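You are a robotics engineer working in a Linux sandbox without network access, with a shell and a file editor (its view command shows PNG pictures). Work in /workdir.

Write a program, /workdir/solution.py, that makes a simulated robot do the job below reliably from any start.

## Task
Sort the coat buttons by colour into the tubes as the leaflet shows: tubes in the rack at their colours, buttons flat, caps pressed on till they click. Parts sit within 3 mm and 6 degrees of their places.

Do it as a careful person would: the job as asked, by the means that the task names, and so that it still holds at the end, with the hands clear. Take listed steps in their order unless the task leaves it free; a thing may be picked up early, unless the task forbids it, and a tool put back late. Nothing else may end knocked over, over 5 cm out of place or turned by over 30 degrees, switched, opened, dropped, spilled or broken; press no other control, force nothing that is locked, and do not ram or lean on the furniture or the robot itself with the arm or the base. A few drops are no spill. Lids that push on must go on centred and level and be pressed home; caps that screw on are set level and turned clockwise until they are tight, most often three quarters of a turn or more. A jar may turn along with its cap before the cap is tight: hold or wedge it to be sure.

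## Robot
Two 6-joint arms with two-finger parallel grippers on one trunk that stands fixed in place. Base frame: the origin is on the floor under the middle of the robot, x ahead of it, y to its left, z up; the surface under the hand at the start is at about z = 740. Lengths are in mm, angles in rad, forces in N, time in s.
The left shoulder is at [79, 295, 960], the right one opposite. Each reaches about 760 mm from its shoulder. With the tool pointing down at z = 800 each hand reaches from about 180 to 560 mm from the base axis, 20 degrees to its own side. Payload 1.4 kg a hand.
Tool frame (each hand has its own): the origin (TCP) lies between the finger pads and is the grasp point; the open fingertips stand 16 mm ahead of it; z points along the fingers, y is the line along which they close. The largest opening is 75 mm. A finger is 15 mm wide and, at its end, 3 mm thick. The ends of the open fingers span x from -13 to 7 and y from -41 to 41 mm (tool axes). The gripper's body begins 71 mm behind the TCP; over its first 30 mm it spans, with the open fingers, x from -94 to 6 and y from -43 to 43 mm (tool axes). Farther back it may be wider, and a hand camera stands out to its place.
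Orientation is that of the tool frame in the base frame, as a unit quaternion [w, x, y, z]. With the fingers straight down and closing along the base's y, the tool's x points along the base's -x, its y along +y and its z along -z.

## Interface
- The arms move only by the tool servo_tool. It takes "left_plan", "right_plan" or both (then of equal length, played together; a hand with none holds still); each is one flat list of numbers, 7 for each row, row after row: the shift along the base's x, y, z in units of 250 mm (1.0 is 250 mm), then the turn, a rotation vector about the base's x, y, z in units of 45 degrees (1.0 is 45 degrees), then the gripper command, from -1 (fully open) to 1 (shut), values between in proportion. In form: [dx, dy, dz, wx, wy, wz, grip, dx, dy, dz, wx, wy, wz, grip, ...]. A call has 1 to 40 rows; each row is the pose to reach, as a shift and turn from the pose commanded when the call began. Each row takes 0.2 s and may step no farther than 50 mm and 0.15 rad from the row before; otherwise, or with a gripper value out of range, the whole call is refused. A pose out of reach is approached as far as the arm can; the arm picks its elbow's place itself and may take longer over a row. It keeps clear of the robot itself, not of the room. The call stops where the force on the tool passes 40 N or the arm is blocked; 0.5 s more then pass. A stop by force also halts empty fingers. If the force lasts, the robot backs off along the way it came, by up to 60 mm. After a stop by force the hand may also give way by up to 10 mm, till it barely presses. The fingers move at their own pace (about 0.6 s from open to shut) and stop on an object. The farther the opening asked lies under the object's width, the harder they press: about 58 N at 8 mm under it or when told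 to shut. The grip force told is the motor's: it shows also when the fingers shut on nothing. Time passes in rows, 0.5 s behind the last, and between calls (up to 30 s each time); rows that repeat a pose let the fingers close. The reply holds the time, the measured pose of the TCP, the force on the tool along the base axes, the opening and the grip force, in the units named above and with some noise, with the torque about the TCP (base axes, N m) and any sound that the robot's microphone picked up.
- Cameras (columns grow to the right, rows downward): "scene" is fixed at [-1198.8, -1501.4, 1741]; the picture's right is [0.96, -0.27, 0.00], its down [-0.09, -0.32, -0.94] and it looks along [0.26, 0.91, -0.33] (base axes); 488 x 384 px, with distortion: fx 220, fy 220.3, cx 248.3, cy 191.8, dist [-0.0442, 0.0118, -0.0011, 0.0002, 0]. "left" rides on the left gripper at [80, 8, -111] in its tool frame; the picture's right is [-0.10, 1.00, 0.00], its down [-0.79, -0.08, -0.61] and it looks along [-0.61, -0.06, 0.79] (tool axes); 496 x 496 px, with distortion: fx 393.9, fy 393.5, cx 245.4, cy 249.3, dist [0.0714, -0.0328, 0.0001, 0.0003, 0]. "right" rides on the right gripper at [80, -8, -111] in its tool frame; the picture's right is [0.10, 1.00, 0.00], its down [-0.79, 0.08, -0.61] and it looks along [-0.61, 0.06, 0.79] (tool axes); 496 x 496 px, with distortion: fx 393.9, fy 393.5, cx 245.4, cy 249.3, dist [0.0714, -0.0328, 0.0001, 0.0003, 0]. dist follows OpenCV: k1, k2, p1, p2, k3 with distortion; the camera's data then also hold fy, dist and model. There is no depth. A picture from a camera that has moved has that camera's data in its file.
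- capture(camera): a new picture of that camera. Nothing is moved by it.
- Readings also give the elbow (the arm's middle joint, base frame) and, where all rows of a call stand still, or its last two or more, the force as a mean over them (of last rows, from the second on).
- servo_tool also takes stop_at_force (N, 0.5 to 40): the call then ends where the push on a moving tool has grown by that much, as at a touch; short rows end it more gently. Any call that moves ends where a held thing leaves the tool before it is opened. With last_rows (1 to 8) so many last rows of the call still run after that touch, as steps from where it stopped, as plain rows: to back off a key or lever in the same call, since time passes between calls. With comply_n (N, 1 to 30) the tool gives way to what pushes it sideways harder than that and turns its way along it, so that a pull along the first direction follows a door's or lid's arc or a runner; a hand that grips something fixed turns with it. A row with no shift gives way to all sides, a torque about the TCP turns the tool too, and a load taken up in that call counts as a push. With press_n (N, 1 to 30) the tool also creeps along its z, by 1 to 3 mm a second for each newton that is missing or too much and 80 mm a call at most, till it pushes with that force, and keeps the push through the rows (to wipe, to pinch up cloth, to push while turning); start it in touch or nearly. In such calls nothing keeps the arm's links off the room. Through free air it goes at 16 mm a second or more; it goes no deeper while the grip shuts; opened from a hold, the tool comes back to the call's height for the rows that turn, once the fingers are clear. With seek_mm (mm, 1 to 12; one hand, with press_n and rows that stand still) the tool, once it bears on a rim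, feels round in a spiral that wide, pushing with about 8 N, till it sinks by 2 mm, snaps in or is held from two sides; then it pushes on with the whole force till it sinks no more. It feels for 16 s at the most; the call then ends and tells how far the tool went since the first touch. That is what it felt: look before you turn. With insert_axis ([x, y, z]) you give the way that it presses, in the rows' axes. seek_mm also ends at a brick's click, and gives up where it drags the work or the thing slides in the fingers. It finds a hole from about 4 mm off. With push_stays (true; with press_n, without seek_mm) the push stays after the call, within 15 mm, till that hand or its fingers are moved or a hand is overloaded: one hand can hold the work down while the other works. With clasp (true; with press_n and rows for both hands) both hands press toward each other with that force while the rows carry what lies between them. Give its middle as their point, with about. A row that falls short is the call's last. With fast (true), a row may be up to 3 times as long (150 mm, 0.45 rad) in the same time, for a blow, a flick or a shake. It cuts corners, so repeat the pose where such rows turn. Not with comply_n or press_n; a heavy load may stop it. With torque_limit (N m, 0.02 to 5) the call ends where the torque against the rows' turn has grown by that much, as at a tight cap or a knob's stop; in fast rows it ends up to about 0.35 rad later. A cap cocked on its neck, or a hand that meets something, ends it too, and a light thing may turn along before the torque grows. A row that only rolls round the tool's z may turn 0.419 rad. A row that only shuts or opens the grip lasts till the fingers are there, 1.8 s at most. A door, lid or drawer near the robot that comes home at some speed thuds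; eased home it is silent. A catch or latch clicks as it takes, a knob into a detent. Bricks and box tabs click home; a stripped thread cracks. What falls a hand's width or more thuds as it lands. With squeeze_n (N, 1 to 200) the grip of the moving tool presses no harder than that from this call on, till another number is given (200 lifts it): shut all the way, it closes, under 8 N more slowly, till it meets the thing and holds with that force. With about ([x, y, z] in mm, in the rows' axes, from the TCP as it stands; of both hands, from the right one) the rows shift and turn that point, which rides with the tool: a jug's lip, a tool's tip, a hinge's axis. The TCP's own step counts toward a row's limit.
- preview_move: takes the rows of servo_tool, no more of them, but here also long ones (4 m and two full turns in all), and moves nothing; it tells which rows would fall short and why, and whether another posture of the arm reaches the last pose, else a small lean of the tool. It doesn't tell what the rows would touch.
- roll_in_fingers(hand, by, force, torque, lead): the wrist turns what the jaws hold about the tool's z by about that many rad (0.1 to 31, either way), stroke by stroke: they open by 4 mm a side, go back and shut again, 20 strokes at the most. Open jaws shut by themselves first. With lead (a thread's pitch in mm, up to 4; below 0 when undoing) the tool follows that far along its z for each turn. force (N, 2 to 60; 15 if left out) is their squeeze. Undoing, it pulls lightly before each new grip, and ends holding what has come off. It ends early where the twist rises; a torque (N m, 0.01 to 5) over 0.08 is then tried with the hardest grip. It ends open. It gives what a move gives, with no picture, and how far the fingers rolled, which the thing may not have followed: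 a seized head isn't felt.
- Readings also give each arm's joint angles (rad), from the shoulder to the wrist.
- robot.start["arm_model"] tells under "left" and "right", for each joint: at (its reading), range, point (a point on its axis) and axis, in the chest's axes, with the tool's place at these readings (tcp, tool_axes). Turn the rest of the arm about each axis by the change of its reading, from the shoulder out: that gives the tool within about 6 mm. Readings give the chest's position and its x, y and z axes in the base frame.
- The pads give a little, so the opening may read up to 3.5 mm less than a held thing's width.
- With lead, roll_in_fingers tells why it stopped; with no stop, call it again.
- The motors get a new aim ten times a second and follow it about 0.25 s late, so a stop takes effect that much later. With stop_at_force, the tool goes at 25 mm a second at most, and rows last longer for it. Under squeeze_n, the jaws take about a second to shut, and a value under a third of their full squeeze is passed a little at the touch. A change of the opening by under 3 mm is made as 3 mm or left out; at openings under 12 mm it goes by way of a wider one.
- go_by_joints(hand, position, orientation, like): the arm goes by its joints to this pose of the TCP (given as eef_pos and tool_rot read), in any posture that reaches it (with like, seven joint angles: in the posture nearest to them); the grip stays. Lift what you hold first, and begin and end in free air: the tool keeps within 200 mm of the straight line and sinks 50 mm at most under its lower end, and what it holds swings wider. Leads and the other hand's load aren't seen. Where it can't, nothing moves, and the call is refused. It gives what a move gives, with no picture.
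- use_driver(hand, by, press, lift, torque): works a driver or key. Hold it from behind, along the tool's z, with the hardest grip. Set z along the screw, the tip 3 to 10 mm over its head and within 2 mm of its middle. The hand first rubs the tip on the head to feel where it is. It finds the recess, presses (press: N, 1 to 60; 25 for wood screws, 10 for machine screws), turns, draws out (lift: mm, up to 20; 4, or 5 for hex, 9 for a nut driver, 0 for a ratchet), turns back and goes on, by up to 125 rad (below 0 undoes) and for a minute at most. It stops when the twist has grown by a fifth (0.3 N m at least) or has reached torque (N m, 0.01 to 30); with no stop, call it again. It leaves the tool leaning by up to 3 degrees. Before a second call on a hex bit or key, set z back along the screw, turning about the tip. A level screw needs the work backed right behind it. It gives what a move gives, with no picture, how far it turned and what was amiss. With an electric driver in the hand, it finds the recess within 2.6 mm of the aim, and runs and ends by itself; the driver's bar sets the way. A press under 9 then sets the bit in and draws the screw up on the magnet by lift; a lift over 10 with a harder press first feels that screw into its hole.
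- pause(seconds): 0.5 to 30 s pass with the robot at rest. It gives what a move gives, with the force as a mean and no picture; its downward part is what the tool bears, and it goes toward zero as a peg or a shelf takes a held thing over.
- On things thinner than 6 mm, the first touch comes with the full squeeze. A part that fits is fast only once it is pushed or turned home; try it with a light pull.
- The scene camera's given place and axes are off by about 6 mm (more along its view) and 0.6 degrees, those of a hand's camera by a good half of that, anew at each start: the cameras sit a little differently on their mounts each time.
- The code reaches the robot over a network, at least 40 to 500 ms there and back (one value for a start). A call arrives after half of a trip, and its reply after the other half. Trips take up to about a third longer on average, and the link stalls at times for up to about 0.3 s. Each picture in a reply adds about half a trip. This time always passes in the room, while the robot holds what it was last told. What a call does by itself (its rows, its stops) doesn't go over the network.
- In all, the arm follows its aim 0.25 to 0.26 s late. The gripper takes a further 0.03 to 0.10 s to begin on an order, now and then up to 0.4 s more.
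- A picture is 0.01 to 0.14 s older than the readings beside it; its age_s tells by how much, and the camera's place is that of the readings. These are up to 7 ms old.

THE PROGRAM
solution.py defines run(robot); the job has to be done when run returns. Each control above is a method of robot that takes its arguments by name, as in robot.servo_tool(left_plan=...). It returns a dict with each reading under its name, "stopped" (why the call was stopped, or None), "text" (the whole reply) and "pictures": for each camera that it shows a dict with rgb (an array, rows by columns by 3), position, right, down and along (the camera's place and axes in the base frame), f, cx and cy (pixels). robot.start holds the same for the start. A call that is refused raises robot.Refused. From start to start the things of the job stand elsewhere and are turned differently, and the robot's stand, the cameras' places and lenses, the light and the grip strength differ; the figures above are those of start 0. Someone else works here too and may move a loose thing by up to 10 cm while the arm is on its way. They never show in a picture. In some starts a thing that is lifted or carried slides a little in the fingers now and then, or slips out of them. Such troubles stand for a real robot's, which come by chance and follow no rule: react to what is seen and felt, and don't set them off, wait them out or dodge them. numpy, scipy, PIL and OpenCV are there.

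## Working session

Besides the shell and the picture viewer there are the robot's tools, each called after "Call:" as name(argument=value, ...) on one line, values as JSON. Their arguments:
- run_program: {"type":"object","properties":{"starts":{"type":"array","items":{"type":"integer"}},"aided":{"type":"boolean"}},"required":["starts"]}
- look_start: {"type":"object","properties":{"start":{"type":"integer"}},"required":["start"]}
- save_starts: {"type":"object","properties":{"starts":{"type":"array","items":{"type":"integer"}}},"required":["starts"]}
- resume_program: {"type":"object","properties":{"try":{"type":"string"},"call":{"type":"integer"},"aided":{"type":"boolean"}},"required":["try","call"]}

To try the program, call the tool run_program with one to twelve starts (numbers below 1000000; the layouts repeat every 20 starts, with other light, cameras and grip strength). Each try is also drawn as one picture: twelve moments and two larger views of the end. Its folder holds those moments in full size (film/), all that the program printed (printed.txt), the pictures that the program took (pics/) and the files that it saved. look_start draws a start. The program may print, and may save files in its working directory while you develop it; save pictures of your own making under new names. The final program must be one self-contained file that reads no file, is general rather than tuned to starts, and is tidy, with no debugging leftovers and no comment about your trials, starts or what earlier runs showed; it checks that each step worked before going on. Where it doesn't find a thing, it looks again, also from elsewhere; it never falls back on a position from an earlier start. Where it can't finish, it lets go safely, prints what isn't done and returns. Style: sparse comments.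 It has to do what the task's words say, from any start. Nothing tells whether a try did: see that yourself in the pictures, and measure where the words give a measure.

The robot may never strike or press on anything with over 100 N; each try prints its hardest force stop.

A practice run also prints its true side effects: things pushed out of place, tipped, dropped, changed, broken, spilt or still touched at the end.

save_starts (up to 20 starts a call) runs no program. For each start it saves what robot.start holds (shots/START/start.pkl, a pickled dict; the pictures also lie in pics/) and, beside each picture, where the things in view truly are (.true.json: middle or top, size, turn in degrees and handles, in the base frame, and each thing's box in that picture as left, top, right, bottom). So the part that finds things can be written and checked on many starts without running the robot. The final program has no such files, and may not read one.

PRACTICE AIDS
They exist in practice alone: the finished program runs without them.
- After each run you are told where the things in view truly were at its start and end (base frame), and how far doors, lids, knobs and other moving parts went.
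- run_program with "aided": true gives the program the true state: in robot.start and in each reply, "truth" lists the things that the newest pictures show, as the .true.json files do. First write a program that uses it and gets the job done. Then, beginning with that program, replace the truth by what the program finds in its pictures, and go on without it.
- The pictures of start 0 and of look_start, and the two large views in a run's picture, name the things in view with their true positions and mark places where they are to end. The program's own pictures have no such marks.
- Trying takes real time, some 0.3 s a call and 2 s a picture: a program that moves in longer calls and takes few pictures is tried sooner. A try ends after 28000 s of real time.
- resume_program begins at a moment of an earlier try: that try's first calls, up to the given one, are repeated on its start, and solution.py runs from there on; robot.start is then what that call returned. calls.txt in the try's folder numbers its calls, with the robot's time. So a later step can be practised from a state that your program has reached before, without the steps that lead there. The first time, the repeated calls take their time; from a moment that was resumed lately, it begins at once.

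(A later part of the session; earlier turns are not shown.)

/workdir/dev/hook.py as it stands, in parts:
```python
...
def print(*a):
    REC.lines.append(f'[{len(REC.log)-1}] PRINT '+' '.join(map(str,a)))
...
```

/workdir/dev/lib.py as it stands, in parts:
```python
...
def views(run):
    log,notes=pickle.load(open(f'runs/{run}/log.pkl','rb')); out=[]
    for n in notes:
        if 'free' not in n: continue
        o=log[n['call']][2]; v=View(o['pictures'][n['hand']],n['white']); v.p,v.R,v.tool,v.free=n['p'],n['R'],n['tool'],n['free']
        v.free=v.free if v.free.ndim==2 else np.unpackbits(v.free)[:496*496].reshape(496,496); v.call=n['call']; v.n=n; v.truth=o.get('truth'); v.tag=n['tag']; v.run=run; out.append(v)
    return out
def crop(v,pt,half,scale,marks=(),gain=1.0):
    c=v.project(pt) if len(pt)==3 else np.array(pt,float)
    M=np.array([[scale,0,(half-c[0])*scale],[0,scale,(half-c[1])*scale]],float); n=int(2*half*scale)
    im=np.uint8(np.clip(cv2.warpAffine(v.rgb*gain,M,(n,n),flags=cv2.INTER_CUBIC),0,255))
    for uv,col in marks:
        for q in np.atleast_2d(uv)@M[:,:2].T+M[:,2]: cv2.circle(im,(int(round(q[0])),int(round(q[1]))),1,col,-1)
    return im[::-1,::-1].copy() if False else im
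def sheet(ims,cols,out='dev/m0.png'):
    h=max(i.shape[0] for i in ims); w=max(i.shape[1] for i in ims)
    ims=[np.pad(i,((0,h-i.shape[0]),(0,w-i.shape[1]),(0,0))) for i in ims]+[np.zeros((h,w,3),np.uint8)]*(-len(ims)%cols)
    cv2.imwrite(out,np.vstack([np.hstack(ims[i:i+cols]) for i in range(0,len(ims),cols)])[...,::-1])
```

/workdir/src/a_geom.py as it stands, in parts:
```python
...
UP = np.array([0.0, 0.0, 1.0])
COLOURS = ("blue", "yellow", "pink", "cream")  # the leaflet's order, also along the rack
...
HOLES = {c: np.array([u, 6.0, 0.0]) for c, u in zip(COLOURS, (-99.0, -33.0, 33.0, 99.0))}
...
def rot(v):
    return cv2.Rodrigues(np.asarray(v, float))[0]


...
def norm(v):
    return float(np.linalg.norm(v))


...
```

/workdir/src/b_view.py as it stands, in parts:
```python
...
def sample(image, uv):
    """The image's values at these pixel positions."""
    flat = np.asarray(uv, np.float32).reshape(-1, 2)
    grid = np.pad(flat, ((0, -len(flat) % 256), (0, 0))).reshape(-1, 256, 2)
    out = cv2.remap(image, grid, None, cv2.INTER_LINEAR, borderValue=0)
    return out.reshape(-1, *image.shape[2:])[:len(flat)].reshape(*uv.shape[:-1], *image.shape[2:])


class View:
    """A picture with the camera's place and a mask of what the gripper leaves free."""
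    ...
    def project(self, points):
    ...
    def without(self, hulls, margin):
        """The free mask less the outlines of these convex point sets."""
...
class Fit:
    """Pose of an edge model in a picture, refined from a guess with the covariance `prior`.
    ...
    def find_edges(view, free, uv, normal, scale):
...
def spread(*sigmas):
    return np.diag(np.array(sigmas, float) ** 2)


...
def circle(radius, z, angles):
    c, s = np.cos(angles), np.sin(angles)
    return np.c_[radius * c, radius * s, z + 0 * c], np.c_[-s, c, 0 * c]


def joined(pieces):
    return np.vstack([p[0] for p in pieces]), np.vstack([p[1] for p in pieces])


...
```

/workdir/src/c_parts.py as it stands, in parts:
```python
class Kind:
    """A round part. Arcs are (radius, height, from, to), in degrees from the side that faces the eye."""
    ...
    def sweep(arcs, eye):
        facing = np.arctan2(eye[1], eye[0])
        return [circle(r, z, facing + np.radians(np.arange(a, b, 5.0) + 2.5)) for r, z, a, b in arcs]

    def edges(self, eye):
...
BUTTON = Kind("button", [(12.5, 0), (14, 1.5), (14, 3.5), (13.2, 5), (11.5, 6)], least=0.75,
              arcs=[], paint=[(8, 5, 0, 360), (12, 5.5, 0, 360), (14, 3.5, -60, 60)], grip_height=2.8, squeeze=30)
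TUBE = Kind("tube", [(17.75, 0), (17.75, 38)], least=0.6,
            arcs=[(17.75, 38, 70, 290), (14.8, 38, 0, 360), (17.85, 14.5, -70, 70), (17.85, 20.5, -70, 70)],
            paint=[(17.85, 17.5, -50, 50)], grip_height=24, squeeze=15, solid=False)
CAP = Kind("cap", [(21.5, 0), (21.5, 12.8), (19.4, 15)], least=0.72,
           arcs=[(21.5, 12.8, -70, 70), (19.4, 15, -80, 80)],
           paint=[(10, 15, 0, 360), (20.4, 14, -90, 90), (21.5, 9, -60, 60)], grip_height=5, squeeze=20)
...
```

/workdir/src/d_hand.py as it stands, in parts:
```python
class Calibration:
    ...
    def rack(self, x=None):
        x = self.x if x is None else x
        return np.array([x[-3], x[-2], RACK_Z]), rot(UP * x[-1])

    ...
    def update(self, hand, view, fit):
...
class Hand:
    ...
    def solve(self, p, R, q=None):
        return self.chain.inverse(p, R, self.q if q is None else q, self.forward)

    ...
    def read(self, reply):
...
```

```bash
cd /workdir && cut -c1-170 runs/018_start10/dbg.txt | grep -v "rack n" | head -90
```

```text
[43] loose yellow tube [ 440.0 -206.0], cream tube [ 511.0 -195.0], blue tube [ 583.0 -184.0], blue cap [ 524.0 -266.0], pink cap [ 453.0 -277.0], cream cap [ 595.0 -254.
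[45] pick blue tube right pitch 37 swing 0.0
[48]   see blue tube [-2.3 -0.3 -2.5] z 742.2
[51]   see blue tube [-0.6  0.1 -0.3] z 741.9
[54]   grip miss [-0.5 -0.1 -0.4] width 35.3 F 14.5
[59]   held [ 1.1 -0.0 -0.1] tilt [ 0.1 -0.1 -0.1] share 0.66 seen 0.86 w 35.3
[59]   wide [ 1.6 -0.1 -0.8] tilt [ 0.3  0.3 -0.0] share 0.68 n 97 100
[59]   aim off [-5.1 -3.0 33.5]
[62]   held [ 1.1 -0.1 -0.1] tilt [ 0.1 -0.1 -0.1] share 0.59 seen 0.86 w 35.3
[62]   wide [ 1.7 -0.1  0.1] tilt [ 0.3  1.7 -0.0] share 0.67 n 87 101
[62]   aim off [ 0.9 -0.5  4.3]
[75]     touch [ 3.5 -0.5 -2.4] [ 3.3  1.6  2.8 -1.0 -1.4 -1.1 -1.6 -2.1 -2.0 -2.3 -2.4 -2.4] N 3.6 F 5.8
[75]   NOT IN
[76]   held [0.9 0.1 0.0] tilt [ 0.1 -0.0 -0.1] share 0.60 seen 0.86 w 35.3
[76]   wide [ 2.3  0.1 -0.7] tilt [0.2 2.4 0.0] share 0.70 n 89 104
[76]   aim off [6.8 0.0 0.3]
[79]   held [0.9 0.1 0.0] tilt [ 0.1  0.1 -0.0] share 0.57 seen 0.86 w 35.3
[79]   wide [ 1.5  0.0 -0.8] tilt [ 0.1  0.6 -0.0] share 0.62 n 84 92
[79]   aim off [1.2 0.0 5.8]
[90]     touch [ 4.0 -0.2 -1.1] [ 2.9  0.2 -0.6 -0.9 -0.6 -1.4 -1.1] N 2.6 F 3.6
[90]   NOT IN
[91]   held [ 0.8  0.0 -0.3] tilt [ 0.0 -0.4 -0.0] share 0.62 seen 0.86 w 35.3
[91]   wide [ 1.6 -0.1 -1.4] tilt [0.2 0.1 0.0] share 0.70 n 92 103
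[91]   aim off [ 6.4 -0.2  0.4]
[94]   held [ 0.8  0.0 -0.2] tilt [ 0.0 -0.4 -0.0] share 0.57 seen 0.86 w 35.3
[94]   wide [ 1.8  0.1 -0.7] tilt [0.2 1.6 0.0] share 0.71 n 84 105
[94]   aim off [ 1.1 -0.3  8.3]
[109]     touch [ 1.8  0.3 -1.4] [ 2.6  0.3  0.2 -0.1 -0.7 -1.2 -1.2 -1.2 -1.5 -1.4] N 4.5 F 4.4
[109]   NOT IN
[110]   held [ 0.7  0.0 -0.3] tilt [ 0.0 -0.4 -0.0] share 0.68 seen 0.86 w 35.2
[110]   wide [ 1.1  0.0 -0.8] tilt [ 0.1 -0.2 -0.0] share 0.67 n 100 99
[110]   aim off [ 4.4 -0.1  0.4]
[113]   held [ 0.7  0.1 -0.3] tilt [ 0.0 -0.4 -0.0] share 0.67 seen 0.86 w 35.2
[113]   wide [ 1.0  0.0 -0.8] tilt [ 0.0 -0.3 -0.0] share 0.66 n 99 97
[113]   aim off [ 0.0 -0.1  3.3]
[119]     touch [ 4.7  0.3 -0.5] [ 3.3  0.7 -0.5 -0.3 -0.6 -0.9 -0.5] N 2.1 F 3.1
[119]   NOT IN
[120]   held [0.7 0.1 0.2] tilt [ 0.1  0.2 -0.1] share 0.67 seen 0.86 w 35.2
[120]   wide [ 0.5 -0.1 -0.6] tilt [ 0.2 -1.2 -0.0] share 0.68 n 99 100
[120]   aim off [ 6.6  0.1 -0.2]
[126]   held [0.7 0.0 0.2] tilt [ 0.1  0.2 -0.1] share 0.70 seen 0.86 w 35.2
[126]   wide [-3.5  0.2  4.4] tilt [-0.0 -2.8  0.0] share 0.65 n 103 100
[126]   aim off [0.7 0.2 4.2]
[139]     touch [ 2.9  0.1 -3.5] [ 3.3 -2.1 -2.7 -2.8 -1.4 -2.7 -3.2 -3.1 -3.9 -3.5] N 4.2 F 6.4
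[139]   NOT IN
[140]   held [0.7 0.0 0.1] tilt [ 0.1  0.1 -0.1] share 0.64 seen 0.86 w 35.2
[140]   wide [-1.6  0.1  2.0] tilt [-0.1 -3.1  0.0] share 0.69 n 95 104
[140]   aim off [ 4.3  0.1 -0.5]
[141] PRINT TROUBLE the blue tube does not go into its place
[157]     touch [ 2.7  0.3 -0.8] [ 7.8  5.0  3.0  0.7  0.4  0.7 -0.2 -0.6 -0.3 -0.8] N 4.3 F 6.5
[172] loose pink cap [ 453.0 -274.0], blue cap [ 524.0 -262.0], cream cap [ 594.0 -250.0], yellow tube [ 436.0 -206.0], cream tube [ 507.0 -194.0], blue tube [ 582.0 -183
[174] pick blue tube right pitch 37 swing 0.0
[177]   see blue tube [ 1.7  0.1 -2.0] z 742.8
[180]   see blue tube [-0.8  0.4  0.1] z 742.9
[183]   grip miss [-2.1  0.7 -1.4] width 35.3 F 15.4
[188]   held [ 0.7 -0.1 -0.2] tilt [ 0.1 -0.2 -0.0] share 0.64 seen 0.87 w 35.3
[188]   wide [ 1.2 -0.2 -0.9] tilt [ 0.4 -0.1 -0.0] share 0.63 n 96 95
[188]   aim off [-10.1  -0.9  31.8]
[193]   held [ 0.7 -0.1 -0.2] tilt [ 0.0 -0.2 -0.0] share 0.67 seen 0.87 w 35.3
[193]   wide [-2.5 -0.1  3.8] tilt [ 0.2 -3.2 -0.0] share 0.65 n 101 101
[193]   aim off [2.3 0.7 3.6]
[218]     touch [ 1.6  0.4 -3.4] [ 1.7 -1.0 -1.1 -1.1 -1.7 -2.0 -1.8 -3.1 -2.3 -3.2 -3.4 -3.4] N 4.6 F 4.8
[218]   NOT IN
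[219]   held [ 0.6 -0.1 -0.4] tilt [-0.1 -0.3  0.1] share 0.68 seen 0.88 w 35.3
[219]   wide [ 1.6 -0.1 -0.6] tilt [-0.0  1.9 -0.0] share 0.72 n 102 110
[219]   aim off [ 4.8 -0.3  0.2]
[229]   held [ 0.5 -0.0 -0.4] tilt [-0.0 -0.4  0.0] share 0.68 seen 0.87 w 35.3
[229]   wide [-2.3  0.1  3.0] tilt [-0.0 -3.1  0.0] share 0.70 n 102 107
[229]   aim off [ 3.7 -0.3  4.7]
[244]     touch [ 1.4  0.4 -2.5] [ 3.7  6.1  3.7 -0.8 -1.4 -1.3 -2.1 -1.8 -2.6 -2.8 -2.5] N 4.2 F 5.3
[244]   NOT IN
[245]   held [ 0.3 -0.0 -0.4] tilt [-0.0 -0.6  0.0] share 0.67 seen 0.87 w 35.3
[245]   wide [-1.8  0.1  2.1] tilt [-0.3 -2.9  0.1] share 0.67 n 100 102
[245]   aim off [ 4.3 -0.1  0.2]
[252]   held [ 0.4 -0.0  0.2] tilt [ 0.1  0.3 -0.1] share 0.68 seen 0.88 w 35.3
[252]   wide [-1.9  0.1  2.3] tilt [-0.1 -3.0  0.0] share 0.69 n 103 105
[252]   aim off [ 1.4 -0.2  4.3]
[271]     touch [ 4.0 -0.1 -2.9] [ 1.8 -0.4 -1.3 -1.4 -1.7 -2.5 -2.6 -3.0 -2.9] N 3.6 F 4.3
[271]   NOT IN
[272]   held [ 0.2  0.0 -0.4] tilt [ 0.0 -0.6 -0.0] share 0.72 seen 0.87 w 35.3
[272]   aim off [ 4.2 -0.2  0.1]
[278]   held [ 0.3 -0.1 -0.2] tilt [ 0.0  0.0 -0.0] share 0.61 seen 0.88 w 35.3
[278]   wide [-1.8  0.0  2.0] tilt [-0.1 -2.8  0.0] share 0.69 n 92 106
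[278]   aim off [-1.1 -0.2  6.0]
[303]     touch [ 2.3 -0.0 -2.8] [ 3.9  2.4 -1.1 -0.8 -1.8 -1.5 -1.9 -1.9 -2.3 -2.6 -3.3 -2.8] N 4.4 F 4.9
[303]   NOT IN
[304]   held [-0.4 -0.1 -0.0] tilt [-0.2 -0.1  0.1] share 0.65 seen 0.90 w 35.3
[304]   wide [-1.4  0.0  1.3] tilt [-0.1 -2.0  0.0] share 0.68 n 100 104
[304]   aim off [5.3 0.1 0.1]
[307]   held [-0.4 -0.1 -0.1] tilt [-0.1 -0.1  0.1] share 0.67 seen 0.89 w 35.3
```

```bash
cd /workdir && cat > dev/aimerr.py <<'E'
exec(open('dev/lib.py').read())
rows=[]
for d in sys.argv[1:]:
  for run in sorted(glob.glob(f'runs/{d}*')):
    log,notes=pickle.load(open(run+'/log.pkl','rb'))
    for n in notes:
        if n['tag']!='aim' or not n['truth']: continue
        T=n['truth']; rack=[t for t in T if 'rack' in t['name']]
        if not rack: continue
        R=rot(UP*np.radians(rack[0]['yaw'])); c=np.array(rack[0]['centre'],float)
        holes=[c+R@(HOLES[n['colour']]*[s,s,1]) for s in (1,-1)]
        hole=min(holes,key=lambda h:norm(h[:2]-n['hole'][:2])); hole[2]=764
        k=n['kind']; near=lambda kind:[t for t in T if t['name'].split()[-1]==kind and norm(np.array(t['centre'])[:2]-hole[:2])<25]
        me=near(k)
        if not me: continue
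        me=max(me,key=lambda t:t['centre'][2]); foot=np.array(me['centre'],float)-UP*dict(tube=19,button=3,cap=7.5)[k]
        if k!='tube':
            tb=near('tube')
            if not tb: continue
            hole=np.array(tb[0]['centre'],float)+UP*19
        H=rot(UP*n['heading'])
        rows.append((run[-7:],k,n['call'],np.degrees(n['pitch']),n['rel']@H,(foot-hole)@H,me['tilt']))
for k in ('tube','button','cap'):
  for run in sorted({r[0] for r in rows}):
    for lo,hi in ((-9,12),(12,24),(24,31),(31,50)):
        S=[r for r in rows if r[0]==run and r[1]==k and lo<=r[3]<hi and r[4][2]<12]
        if S:
            E=np.array([r[4]-r[5] for r in S]); print(k,run,lo,hi,len(S),'est-true',E.mean(0),'sd',E.std(0),'tilt',np.mean([r[6] for r in S]).round(1))
E
python3 dev/aimerr.py 018
```

```text
tube _start0 31 50 6 est-true [-2.21 -0.31  0.78] sd [0.87 0.4  0.61] tilt 0.7
tube _start2 24 31 10 est-true [-1.09  0.29  0.04] sd [0.81 0.4  0.46] tilt 0.7
tube start10 31 50 44 est-true [-2.   -0.07  0.1 ] sd [0.81 0.4  0.48] tilt 1.1
tube start14 12 24 1 est-true [-1.09 -0.08  1.4 ] sd [0. 0. 0.] tilt 0.0
button start10 -9 12 7 est-true [ 2.07 -0.08 -0.71] sd [0.73 0.45 0.1 ] tilt 0.6
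button start10 12 24 6 est-true [ 0.26  0.28 -0.99] sd [1.26 0.65 1.33] tilt 1.3
button start10 24 31 4 est-true [ 2.49  0.02 -0.62] sd [0.76 0.6  0.7 ] tilt 2.0
button start10 31 50 12 est-true [ 0.36 -0.04 -1.45] sd [3.69 0.86 3.71] tilt 4.2
cap start10 31 50 7 est-true [-2.09 -0.1   3.58] sd [3.19 0.36 2.36] tilt 16.3
```

```bash
cd /workdir && cat > dev/t21.py <<'E'
exec(open('dev/lib.py').read())
run=sys.argv[1]; V={v.call:v for v in views(run)}; ims=[]
for c in map(int,sys.argv[2:]):
    v=V[c]; T=v.truth; rk=[t for t in T if 'rack' in t['name']][0]
    t,R=v.n['rack']; kind,col,ht,hR=v.n['held']; p,Q=v.tool
    hull=[TUBE.hull(p+Q@ht,Q@hR)]
    f=Fit(v,rack_model,t,R,spread(3,3,2,.01,.01,.01),start=10,free=v.without(hull,3))
    print(c,[ (x['name'],x['centre'],x['size'],x['tilt']) for x in T if 'tube' in x['name']],f.share,f.count,np.sqrt(np.diag(f.cov))[:3])
    hole=f.t+f.R@HOLES[col]
    h=Fit(v,TUBE.edges,p+Q@ht,Q@hR,spread(3,3,3,.01,.01,.01),3.5)
    marks=[(v.project(circle(r,0,np.arange(0,6.28,.15))[0]@f.R.T+hole),(0,255,0)) for r in (19,21)]
    P=TUBE.edges((v.p-h.t)@h.R)[0]@h.R.T+h.t
    marks+=[(v.project(P[::2]),(255,0,0)),(v.project(circle(17.75,0,np.arange(0,6.28,.15))[0]@h.R.T+h.t),(255,255,0))]
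    print('   held free fit',(h.t-p)@Q-ht,h.share,np.sqrt(np.diag(h.cov))[:3])
    ims+= [crop(v,hole+UP*15,100,2.5),crop(v,hole+UP*15,100,2.5,marks)]
sheet(ims,4)
E
python3 dev/t21.py 018_start10 59 76 193 304
```

```text
59 [('tube rack', [539.0, 46.0, 752.0], [280.0, 80.0, 24.0], 0), ('blue-banded tube', [517.0, 139.0, 816.0], [36.0, 36.0, 38.0], 2), ('tube cap', [597.0, -253.0, 751.0], [43.0, 43.0, 15.0], 0), ('tube tray', [556.0, -224.0, 746.0], [160.0, 300.0, 12.0], 0)] 1.0 99 [0.56 0.62 0.62]
   held free fit [ 1.45 -0.09 -0.65] 0.668918918918919 [0.44 0.46 0.21]
76 [('tube rack', [539.0, 46.0, 752.0], [280.0, 80.0, 24.0], 0), ('blue-banded tube', [522.0, 149.0, 783.0], [36.0, 36.0, 38.0], 1), ('tube cap', [597.0, -253.0, 751.0], [43.0, 43.0, 15.0], 0), ('tube tray', [556.0, -224.0, 746.0], [160.0, 300.0, 12.0], 0)] 1.0 123 [0.39 0.34 0.36]
   held free fit [ 1.19  0.04 -0.4 ] 0.5878378378378378 [0.48 0.53 0.21]
193 [('tube rack', [540.0, 47.0, 752.0], [280.0, 80.0, 24.0], 0), ('blue-banded tube', [520.0, 148.0, 786.0], [36.0, 36.0, 38.0], 1), ('tube cap', [597.0, -253.0, 751.0], [43.0, 43.0, 15.0], 0), ('tube tray', [556.0, -224.0, 746.0], [160.0, 300.0, 12.0], 0)] 0.9923076923076923 129 [0.42 0.37 0.38]
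   held free fit [ 1.21 -0.15 -0.99] 0.6510067114093959 [0.48 0.45 0.18]
304 [('tube rack', [540.0, 48.0, 752.0], [280.0, 80.0, 24.0], 0), ('blue-banded tube', [522.0, 149.0, 783.0], [36.0, 36.0, 38.0], 1), ('tube cap', [597.0, -253.0, 751.0], [43.0, 43.0, 15.0], 0), ('tube tray', [556.0, -224.0, 746.0], [160.0, 300.0, 12.0], 0)] 0.9924812030075187 132 [0.42 0.36 0.38]
   held free fit [ 0.83 -0.04 -1.51] 0.6666666666666666 [0.43 0.45 0.17]
```

View /workdir/dev/m0.png

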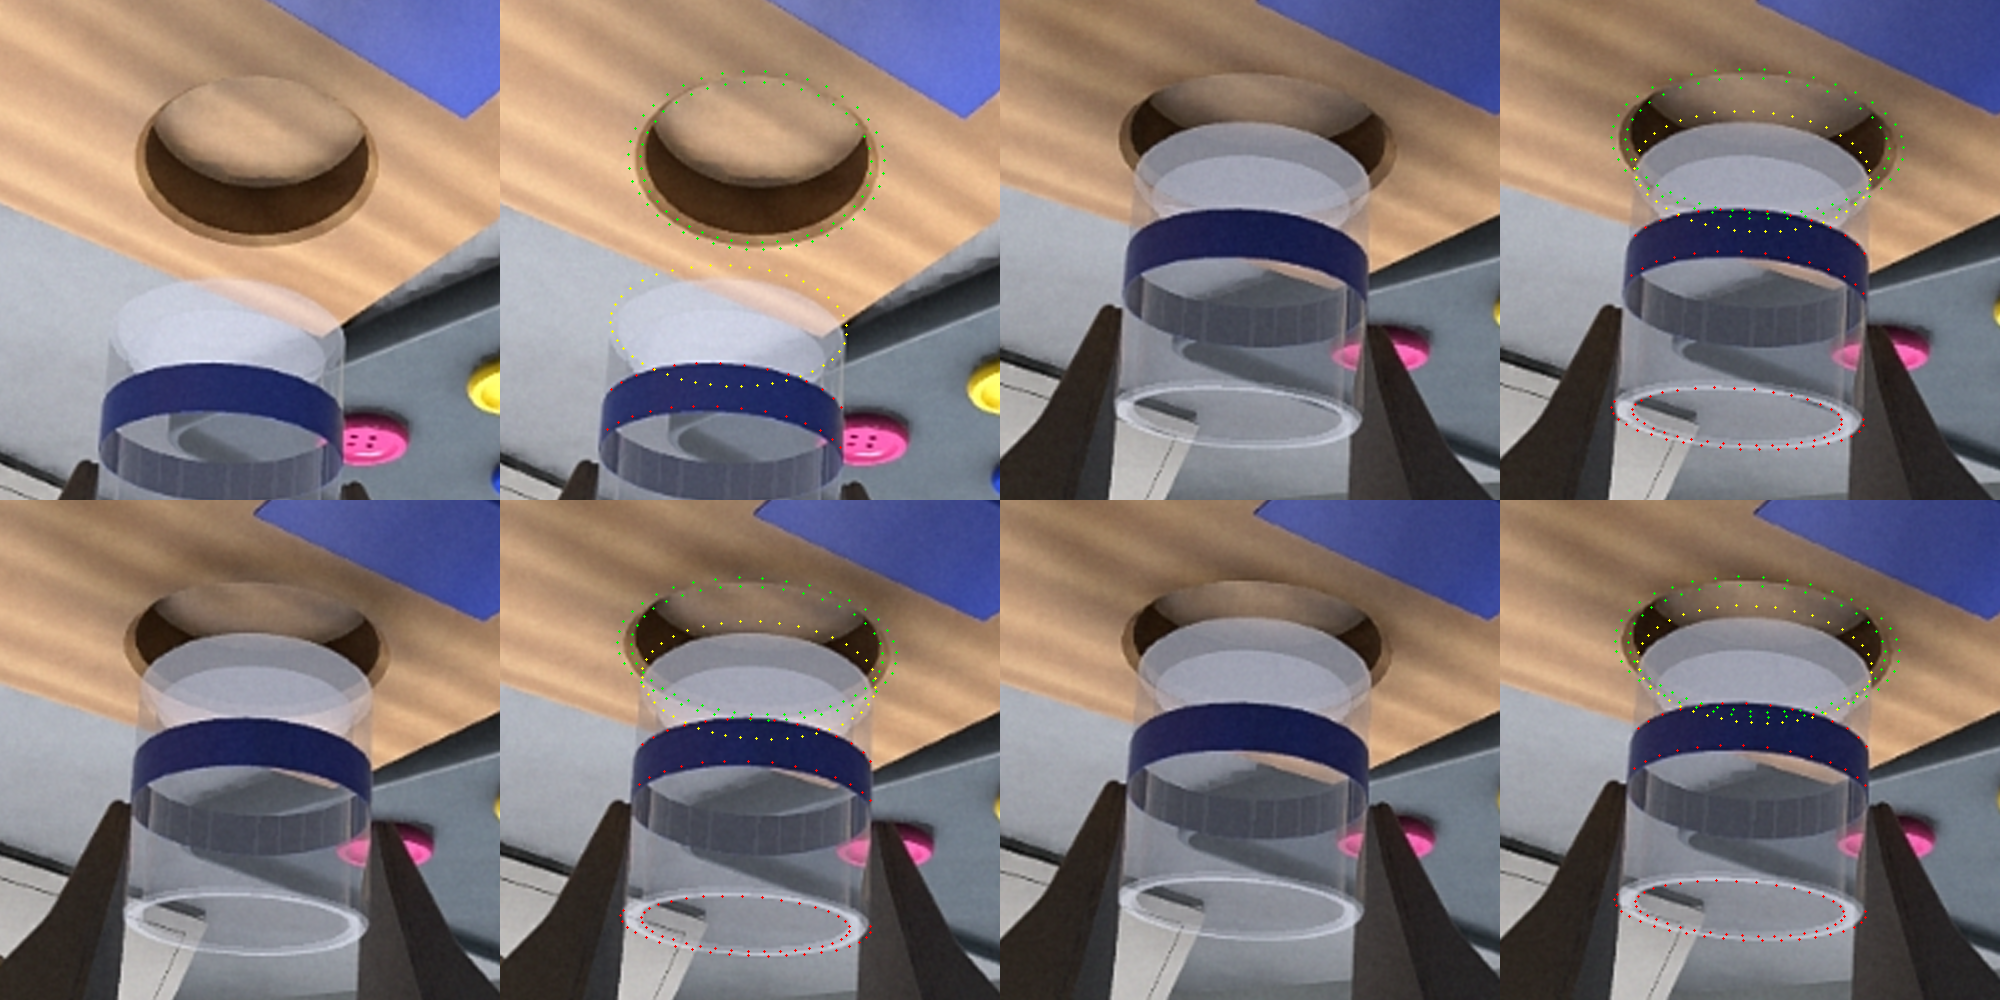

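```bash
cd /workdir && cut -c1-150 runs/018_start10/dbg.txt | grep -E "pick|TRUTH|TROUBLE|NOT IN|touch|press|HEARD|STOP" | sed -E 's/\] \[[^]]*\] N/] N/' | awk -F'[][]' '$2>700' | tr -s ' ' | head -150
```

```text
[716] touch [ 1.8 -0.1 -2.5] N 4.1 F 4.5
[716] NOT IN
[718] PRINT TROUBLE the pink tube does not go into its place
[734] touch [ 1.4 -0.2 -0.2] N 4.4 F 5.7
[758] pick pink tube right pitch 32 swing 0.0
[761] PRINT TROUBLE the pink tube is not where it was
[776] pick pink tube right pitch 32 swing 0.0
[803] touch [ 5.3 -0.1 -3.5] N 4.1 F 5.0
[803] NOT IN
[844] touch [ 2.2 0.2 -2.0] N 4.1 F 4.8
[844] NOT IN
[871] touch [ 5.3 -0.2 -2.9] N 2.6 F 3.8
[871] NOT IN
[898] touch [ 6.9 -0.2 -13.2] N 2.0 F 4.2
[902] TRUTH tube 592 42 771 t0
[904] pick cream tube right pitch 30 swing 0.0
[925] PRINT TROUBLE the cream tube can't be set down level as it is held
[939] touch [ 2.8 0.1 -1.5] N 4.6 F 6.1
[950] pick cream tube right pitch 34 swing 0.0
[953] PRINT TROUBLE the cream tube is not where it was
[962] pick cream tube right pitch 34 swing 0.0
[997] touch [ 1.6 0.0 -2.6] N 4.3 F 6.4
[997] NOT IN
[1018] touch [ 1.3 0.2 -13.5] N 4.3 F 8.8
[1022] TRUTH tube 618 -19 771 t0
[1032] pick blue button left pitch 9 swing 0.0
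[1044] touch [-0.8 -2.1 1.7] N 4.9 F 5.0
[1082] touch [ 1.8 0.9 -2.6] N 4.6 F 5.2
[1087] TRUTH tube 545 165 771 t0; button 545 166 759 t0
[1089] pick blue button left pitch 9 swing 0.0
[1101] touch [ 0.1 -1.1 2.2] N 5.4 F 5.5
[1140] touch [-0.2 1.1 -2.3] N 4.8 F 5.3
[1145] TRUTH tube 544 165 771 t0; button 545 164 765 t0; button 545 166 759 t0
[1147] pick blue button left pitch 9 swing 0.0
[1158] touch [0.1 0.0 2.6] N 5.7 F 7.6
[1196] touch [ 0.3 0.9 -2.4] N 5.0 F 8.0
[1201] TRUTH tube 544 165 771 t0; button 545 164 765 t0; button 545 166 759 t0; button 544 167 771 t0
[1203] pick yellow button left pitch 18 swing 0.0
[1216] touch [-0.6 -1.1 0.1] N 4.1 F 4.6
[1252] touch [ 0.6 1.3 -4.7] N 4.4 F 5.3
[1257] TRUTH tube 569 103 771 t0; button 569 104 759 t0
[1259] pick yellow button left pitch 18 swing 0.0
[1271] touch [-0.2 -1.1 0.2] N 4.2 F 5.3
[1300] touch [ 2.1 -0.2 -2.6] N 4.3 F 6.8
[1305] TRUTH tube 569 103 771 t0; button 569 104 765 t0; button 568 103 759 t0
[1307] pick yellow button left pitch 18 swing 0.0
[1322] touch [ 6.2 1.0 -1.1] N 4.5 F 6.1
[1348] touch [ 0.5 0.3 -1.1] N 4.1 F 5.3
[1353] TRUTH tube 569 103 771 t0; button 570 103 771 t0; button 570 103 765 t0; button 568 103 759 t0
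[1355] pick pink button left pitch 28 swing 0.0
[1370] touch [ 3.4 -0.7 0.6] N 5.0 F 8.4
[1407] touch [ 1.0 -0.3 -4.7] N 4.1 F 4.3
[1412] TRUTH tube 593 41 771 t0; button 592 42 759 t0
[1414] pick pink button left pitch 28 swing 0.0
[1428] touch [ 2.2 -0.8 -0.0] N 4.6 F 6.0
[1457] touch [ 2.7 0.4 -2.1] N 4.7 F 4.2
[1462] TRUTH tube 593 42 771 t0; button 593 43 759 t0; button 593 42 765 t0
[1464] pick pink button left pitch 28 swing 0.0
[1477] touch [6.5 0.1 1.6] N 4.1 F 5.8
[1520] touch [ 1.8 0.1 -9.7] N 4.4 F 4.4
[1525] TRUTH tube 593 41 771 t0; button 593 42 771 t0; button 593 42 759 t0; button 593 41 765 t0
[1527] pick cream button left pitch 37 swing 0.0
[1541] touch [2.4 0.6 4.9] N 4.2 F 6.2
[1559] touch [ 3.5 -1.4 -0.4] N 1.1 F 2.6
[1559] NOT IN
[1588] touch [ 1.7 0.7 -2.4] N 4.0 F 5.0
[1593] TRUTH tube 614 -21 775 t18; button 616 -20 763 t18
[1595] pick cream button left pitch 37 swing 0.0
[1610] touch [3.0 0.2 4.6] N 4.2 F 8.5
[1611] PRINT TROUBLE the cream button is not where it was
[1618] pick cream button left pitch 37 swing 0.0
[1631] touch [ 3.2 -0.8 4.0] N 4.7 F 7.0
[1632] PRINT TROUBLE the cream button is not where it was
[1639] pick cream button left pitch 37 swing 0.0
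[1661] touch [ 1.9 -0.5 5.0] N 6.0 F 7.7
[1662] PRINT TROUBLE the cream button is not where it was
[1669] pick cream button left pitch 37 swing 0.0
[1683] touch [3.7 0.1 4.4] N 4.4 F 5.5
[1706] touch [ 4.7 0.8 -0.0] N 2.6 F 3.6
[1706] NOT IN
[1725] touch [ 2.1 -1.1 -0.8] N 4.2 F 4.1
[1730] TRUTH tube 614 -21 777 t36; button 620 -19 767 t36; button 616 -20 772 t36
[1734] pick blue cap right pitch 44 swing 0.0
[1747] touch [ 4.0 -0.2 4.9] N 4.5 F 7.3
[1793] touch [ 2.4 0.1 -13.0] N 4.1 F 4
[1798] press blue left pitch 9
[1814] touch [ 1.3 -0.7 -0.9] N 4.1 F 5.8
[1818] HEARD heard: snap
[1820] TRUTH tube 545 165 771 t0; button 546 164 765 t0; button 546 166 759 t0; button 544 166 771 t0
[1823] pick yellow cap right pitch 39 swing 0.0
[1841] touch [ 3.1 -0.4 1.4] N 4.4 F 4.3
[1889] touch [ 1.5 -0.4 -11.2] N 4.0 F 6.8
[1894] press yellow left pitch 18
[1916] touch [-0.0 -1.2 -0.5] N 4.5 F 5.7
[1922] HEARD heard: snap
[1924] TRUTH tube 570 103 771 t0; button 571 103 771 t0; button 571 103 765 t0; button 569 103 759 t0
[1927] pick pink cap right pitch 37 swing 0.0
[1949] touch [ 2.6 -0.2 5.6] N 8.6 F 12.1
[1981] touch [ 2.5 0.6 -10.7] N 4.3 F 6.3
[1987] press pink left pitch 28
[2003] touch [ 0.6 -0.2 -1.3] N 4.3 F 5.1
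[2008] HEARD heard: snap
[2010] TRUTH tube 595 42 771 t0; button 595 41 771 t0; button 594 43 759 t0; button 594 42 765 t0
[2013] pick cream cap right pitch 34 swing 0.0
[2030] touch [ 2.8 -0.4 0.8] N 4.5 F 6.6
[2064] touch [ 1.6 0.1 -1.7] N 4.3 F 3.5
[2064] NOT IN
[2083] touch [ 4.4 0.6 -3.0] N 3.1 F 3.1
[2083] NOT IN
[2102] touch [ 1.3 -0.2 -6.9] N 4.1 F 2.5
[2106] press cream right pitch 34
[2110] PRINT TROUBLE the cream cap does not sit level on its tube
[2111] press cream right pitch 34
[2115] PRINT TROUBLE the cream cap does not sit level on its tube
[2116] press cream right pitch 34
[2120] PRINT TROUBLE the cream cap does not sit level on its tube
[2121] press cream right pitch 34
[2125] PRINT TROUBLE the cream cap does not sit level on its tube
```

```bash
cd /workdir && cat > dev/t22.py <<'E'
exec(open('dev/lib.py').read())
# collect views with free-standing tubes in the rack, with the rack refitted
out=[]
for run in ['014_start0','014_start7','014_start8','018_start10']:
    for v in views(run):
        if not v.truth or v.call<40: continue
        t,R=v.n['rack']; p,Q=v.tool; hull=[]
        if v.n['held']:
            k,col,ht,hR=v.n['held']; hull=[dict(tube=TUBE,button=BUTTON,cap=CAP)[k].hull(p+Q@ht,Q@hR)]
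        rk=[x for x in v.truth if 'rack' in x['name']]
        if not rk or norm(v.p-t)>330: continue
        hid=[CAP.hull(t+R@h+UP*z,R) for h in HOLES.values() for z in (0,13)]
        f=Fit(v,rack_model,t,R,spread(3,3,2,.008,.008,.01),start=10,free=v.without(hull+hid,3))
        if f.share<.93 or f.count<100: continue
        c=np.array(rk[0]['centre'],float); Y=rot(UP*np.radians(rk[0]['yaw']))
        if Y[:,0]@R[:,0]<0: Y=Y@rot(UP*np.pi)
        for x in v.truth:
            if x['name'].endswith('tube') and x['tilt']==0 and x['centre'][2]==771:
                loc=(np.array(x['centre'])-c)@Y
                if any(y['name'].endswith('cap') and norm(np.array(y['centre'])-x['centre'])<30 for y in v.truth): continue
                col=min(HOLES,key=lambda k:norm(HOLES[k][:2]-loc[:2]))
                foot=f.t+f.R@HOLES[col]-UP*12
                if norm(v.p-foot)<190:
                    free=v.without(hull,3); w=View.__new__(View); w.__dict__.update({k:getattr(v,k) for k in 'K dist p R call run'.split()}); w.image=np.float16(v.image); w.free=free
                    out.append((w.__dict__,foot,f.R,col,loc[:2]-HOLES[col][:2],f.cov))
print(len(out)); pickle.dump(out,open('dev/tubes.pkl','wb'))
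print(np.mean([o[4] for o in out],0),np.std([o[4] for o in out],0))
E
python3 dev/t22.py
cat > dev/t23.py <<'E'
exec(open('dev/lib.py').read())
D=pickle.load(open('dev/tubes.pkl','rb')); ims=[]
def mk(d):
    v=View.__new__(View); v.__dict__.update(d); v.image=np.float32(v.image); v.rgb=v.image; return v
los=lambda o:np.degrees(np.arctan2(norm((o[0]['p']-o[1])[:2]),(o[0]['p']-o[1])[2]-38))
good=[o for o in D if sample(o[0]['free'],mk(o[0]).project(TUBE.hull(o[1],o[2]))).mean()>.95]
good.sort(key=los); print(len(good),[round(los(o)) for o in good][::5])
for o in [good[i] for i in np.linspace(0,len(good)-1,4).astype(int)]:
    v=mk(o[0]); f=np.arctan2(*(v.p-o[1])[1::-1])
    A=f+np.arange(0,6.28,.2)
    marks=[(v.project(circle(r,z,A)[0]+o[1]),c) for r,z,c in ((18,38,(255,0,0)),(15,38,(255,0,0)),(18,14.5,(0,255,0)),(18,20.5,(0,255,0)))]
    ims+=[crop(v,o[1]+UP*25,70,3.5),crop(v,o[1]+UP*25,70,3.5,marks)]
sheet(ims,4)
E
python3 dev/t23.py
```

```text
92
[-0.18  0.71] [0.53 0.51]
16 [23, 39, 69, 72]
```

View /workdir/dev/m0.png

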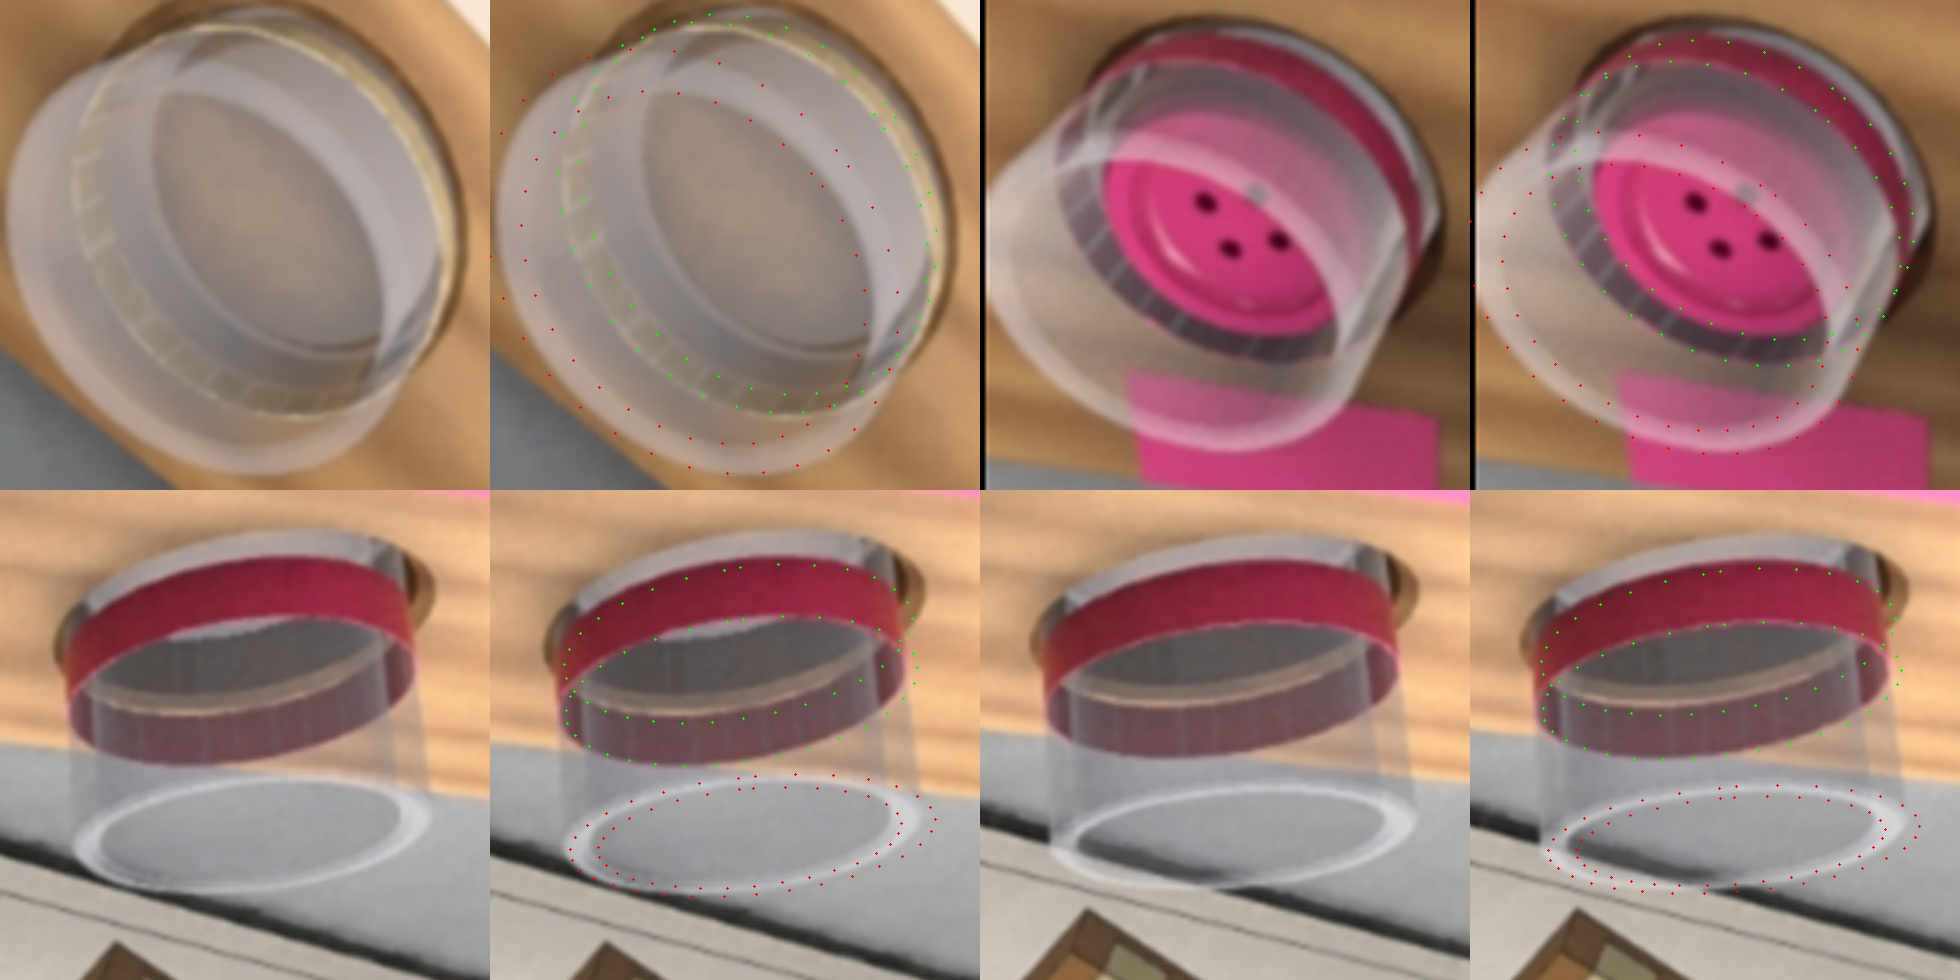

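```bash
cd /workdir && cat > dev/bundle.py <<'E'
exec(open('dev/lib.py').read())
def mk(d):
    v=View.__new__(View); v.__dict__.update(d); v.image=np.float32(v.image); v.rgb=v.image; return v
def bundle(items,arcs,prior,sr=2.,sz=2.,scales=(3,2,1.5,1,.8,.8,.8),shift=0.0):
    """items: (view,t,R,cov3); arcs: [r,z,a,b]; solves arc radii/heights, per-view pose, and a common shift in the thing's frame"""
    arcs=np.array(arcs,float); A0=arcs[:,:2].copy(); X=[np.zeros(6) for _ in items]; n=len(arcs); S=np.zeros(3); m=2*n+3
    for sc in scales:
        G=np.diag([1/sr**2,1/sz**2]*n+[1/(shift+1e-4)**2]*2+[1e8]); g=-G@np.r_[(arcs[:,:2]-A0).ravel(),S]; keep=[]; stat=np.zeros((n,3))
        for (v,t0,R0,cov),x in zip(items,X):
            t,R=t0+x[:3]+R0@S,rot(x[3:])@R0; P=Kind.sweep(arcs,(v.p-t)@R); idx=np.concatenate([[i]*len(p[0]) for i,p in enumerate(P)]); pts,tan=joined(P)
            arms=pts@R.T; uv=v.project(arms+t); al=v.project(arms+t+.2*tan@R.T)-uv; nr=np.c_[al[:,1],-al[:,0]]/np.linalg.norm(al,axis=1)[:,None]
            sh=np.stack([((v.project(arms+t+.1*e)-uv)*nr).sum(1)*10 for e in np.eye(3)],1); J=np.c_[sh,np.cross(arms,sh)]
            rad=(pts*[1,1,0]/np.linalg.norm(pts[:,:2],axis=1)[:,None])@R.T; B=np.zeros((len(uv),m)); k=np.arange(len(uv))
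            B[k,2*idx]=(sh*rad).sum(1); B[k,2*idx+1]=sh@R[:,2]; B[:,-3:]=sh@R0
            off,st,seen=Fit.find_edges(v,v.free,uv,nr,sc); w=np.clip(st/.8,0,1)**2*seen/(1+(off/(.8*sc))**2)**2/(1.5*sc)**2
            K=np.linalg.inv(prior+np.pad(cov,(0,3))); Hxx=np.linalg.inv(J.T@(J*w[:,None])+K); Hxb=J.T@(B*w[:,None]); gx=J.T@(w*off)-K@x
            G+=B.T@(B*w[:,None])-Hxb.T@Hxx@Hxb; g+=B.T@(w*off)-Hxb.T@Hxx@gx; keep.append((Hxx,Hxb,gx))
            np.add.at(stat,idx,np.c_[seen,seen&(st>.36)&(abs(off)<1),seen*st])
        d=np.linalg.solve(G,g); arcs[:,:2]+=d[:-3].reshape(-1,2); S+=d[-3:]
        for x,(Hxx,Hxb,gx) in zip(X,keep): x+=Hxx@(gx-Hxb@d)
    sd=np.sqrt(np.diag(np.linalg.inv(G)))
    for a,s,q in zip(arcs,sd[:-3].reshape(-1,2),stat): print(a,'sd',s,f'share {q[1]/max(q[0],1):.2f} strength {q[2]/max(q[0],1):.2f} n {q[0]:.0f}')
    print('shift',S,'pose sd',np.std(X,0)[:3],np.degrees(np.std(X,0)[3:]))
    return arcs,X
E
cat > dev/t24.py <<'E'
exec(open('dev/bundle.py').read())
D=pickle.load(open('dev/tubes.pkl','rb'))
items=[(mk(o[0]),o[1],o[2],o[5][:3,:3]) for o in D if o[3]!='cream']
print(len(items))
bundle(items,[(18,38,70,290),(18,38,-70,70),(15,38,0,360),(18,14.2,-80,80),(18,20.6,-80,80),(18,20.6,100,260)],spread(.4,.4,.05,.003,.003,.001),shift=1)
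# empty holes
items=[]
for run in ['014_start0','014_start7','014_start8','018_start10','018_start2','018_start14']:
    for v in views(run):
        if not v.truth or v.call<10: continue
        t,R=v.n['rack']; p,Q=v.tool; hull=[]
        if v.n['held']:
            k,col,ht,hR=v.n['held']; hull=[dict(tube=TUBE,button=BUTTON,cap=CAP)[k].hull(p+Q@ht,Q@hR)]
            if k!='tube': break
        if norm(v.p-t)>300 or v.call>400: continue
        rk=[x for x in v.truth if 'rack' in x['name']]
        if not rk: continue
        Y=rot(UP*np.radians(rk[0]['yaw'])); Y=Y if Y[:,0]@R[:,0]>0 else Y@rot(UP*np.pi)
        full=[min(HOLES,key=lambda k:norm(HOLES[k][:2]-((np.array(x['centre'])-rk[0]['centre'])@Y)[:2])) for x in v.truth if x['name'].endswith('tube') and 768<x['centre'][2]<778]
        hid=[CAP.hull(t+R@HOLES[c]+UP*z,R) for c in full for z in (0,13)]
        v.free=v.without(hull+hid,4)
        f=Fit(v,rack_model,t,R,spread(3,3,2,.008,.008,.01),start=10)
        if f.share<.93 or f.count<100: continue
        for c in COLOURS:
            h=f.t+f.R@HOLES[c]
            if c not in full and norm(v.p-h)<260 and sample(v.free,v.project(h)[None])[0]: items.append((v,h,f.R,f.cov[:3,:3]*.3,c))
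for c in COLOURS+(None,):
    I=[i[:4] for i in items if c in (None,i[4])]; print(c,len(I))
    bundle(I,[(20,0,0,360),(18.6,-1.4,100,260)],spread(.1,.1,.05,.001,.001,.001),shift=1)
E
python3 dev/t24.py
```

```text
80
[ 17.97  37.54  70.   290.  ] sd [0.02 0.07] share 0.94 strength 1.12 n 2078
[ 18.04  37.5  -70.    70.  ] sd [0.04 0.09] share 0.75 strength 0.87 n 1870
[ 15.04  37.3    0.   360.  ] sd [0.01 0.07] share 0.91 strength 1.26 n 3353
[ 18.06  13.65 -80.    80.  ] sd [0.03 0.09] share 0.89 strength 2.07 n 1783
[ 18.23  20.32 -80.    80.  ] sd [0.03 0.09] share 0.93 strength 2.01 n 1880
[ 17.94  20.38 100.   260.  ] sd [0.04 0.09] share 0.96 strength 1.95 n 1587
shift [-0.13  0.11 -0.  ] pose sd [0.26 0.34 0.1 ] [0.04 0.04 0.  ]
blue 15
[ 19.97  -0.02   0.   360.  ] sd [0.03 0.08] share 0.86 strength 1.30 n 927
[ 18.41  -1.62 100.   260.  ] sd [0.1  0.15] share 1.00 strength 2.78 n 393
shift [-0.08  0.01 -0.  ] pose sd [0.04 0.04 0.06] [0. 0. 0.]
yellow 70
[ 19.95  -0.08   0.   360.  ] sd [0.01 0.03] share 0.83 strength 1.37 n 4407
[ 18.35  -1.57 100.   260.  ] sd [0.04 0.05] share 1.00 strength 2.74 n 2127
shift [-0.08  0.1  -0.  ] pose sd [0.07 0.1  0.1 ] [0. 0. 0.]
pink 44
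[ 19.94  -0.08   0.   360.  ] sd [0.02 0.04] share 0.90 strength 1.41 n 3001
[ 18.36  -1.62 100.   260.  ] sd [0.05 0.09] share 1.00 strength 2.59 n 1384
shift [ 0.05  0.11 -0.  ] pose sd [0.04 0.08 0.08] [0. 0. 0.]
cream 19
[ 19.97  -0.12   0.   360.  ] sd [0.03 0.06] share 0.86 strength 1.34 n 1105
[ 18.47  -1.77 100.   260.  ] sd [0.08 0.13] share 1.00 strength 2.66 n 546
shift [ 0.1   0.11 -0.  ] pose sd [0.05 0.08 0.09] [0. 0. 0.]
None 148
[ 19.95  -0.06   0.   360.  ] sd [0.01 0.02] share 0.86 strength 1.37 n 9440
[ 18.35  -1.57 100.   260.  ] sd [0.03 0.04] share 1.00 strength 2.69 n 4451
shift [-0.02  0.09 -0.  ] pose sd [0.05 0.1  0.1 ] [0. 0. 0.]
```

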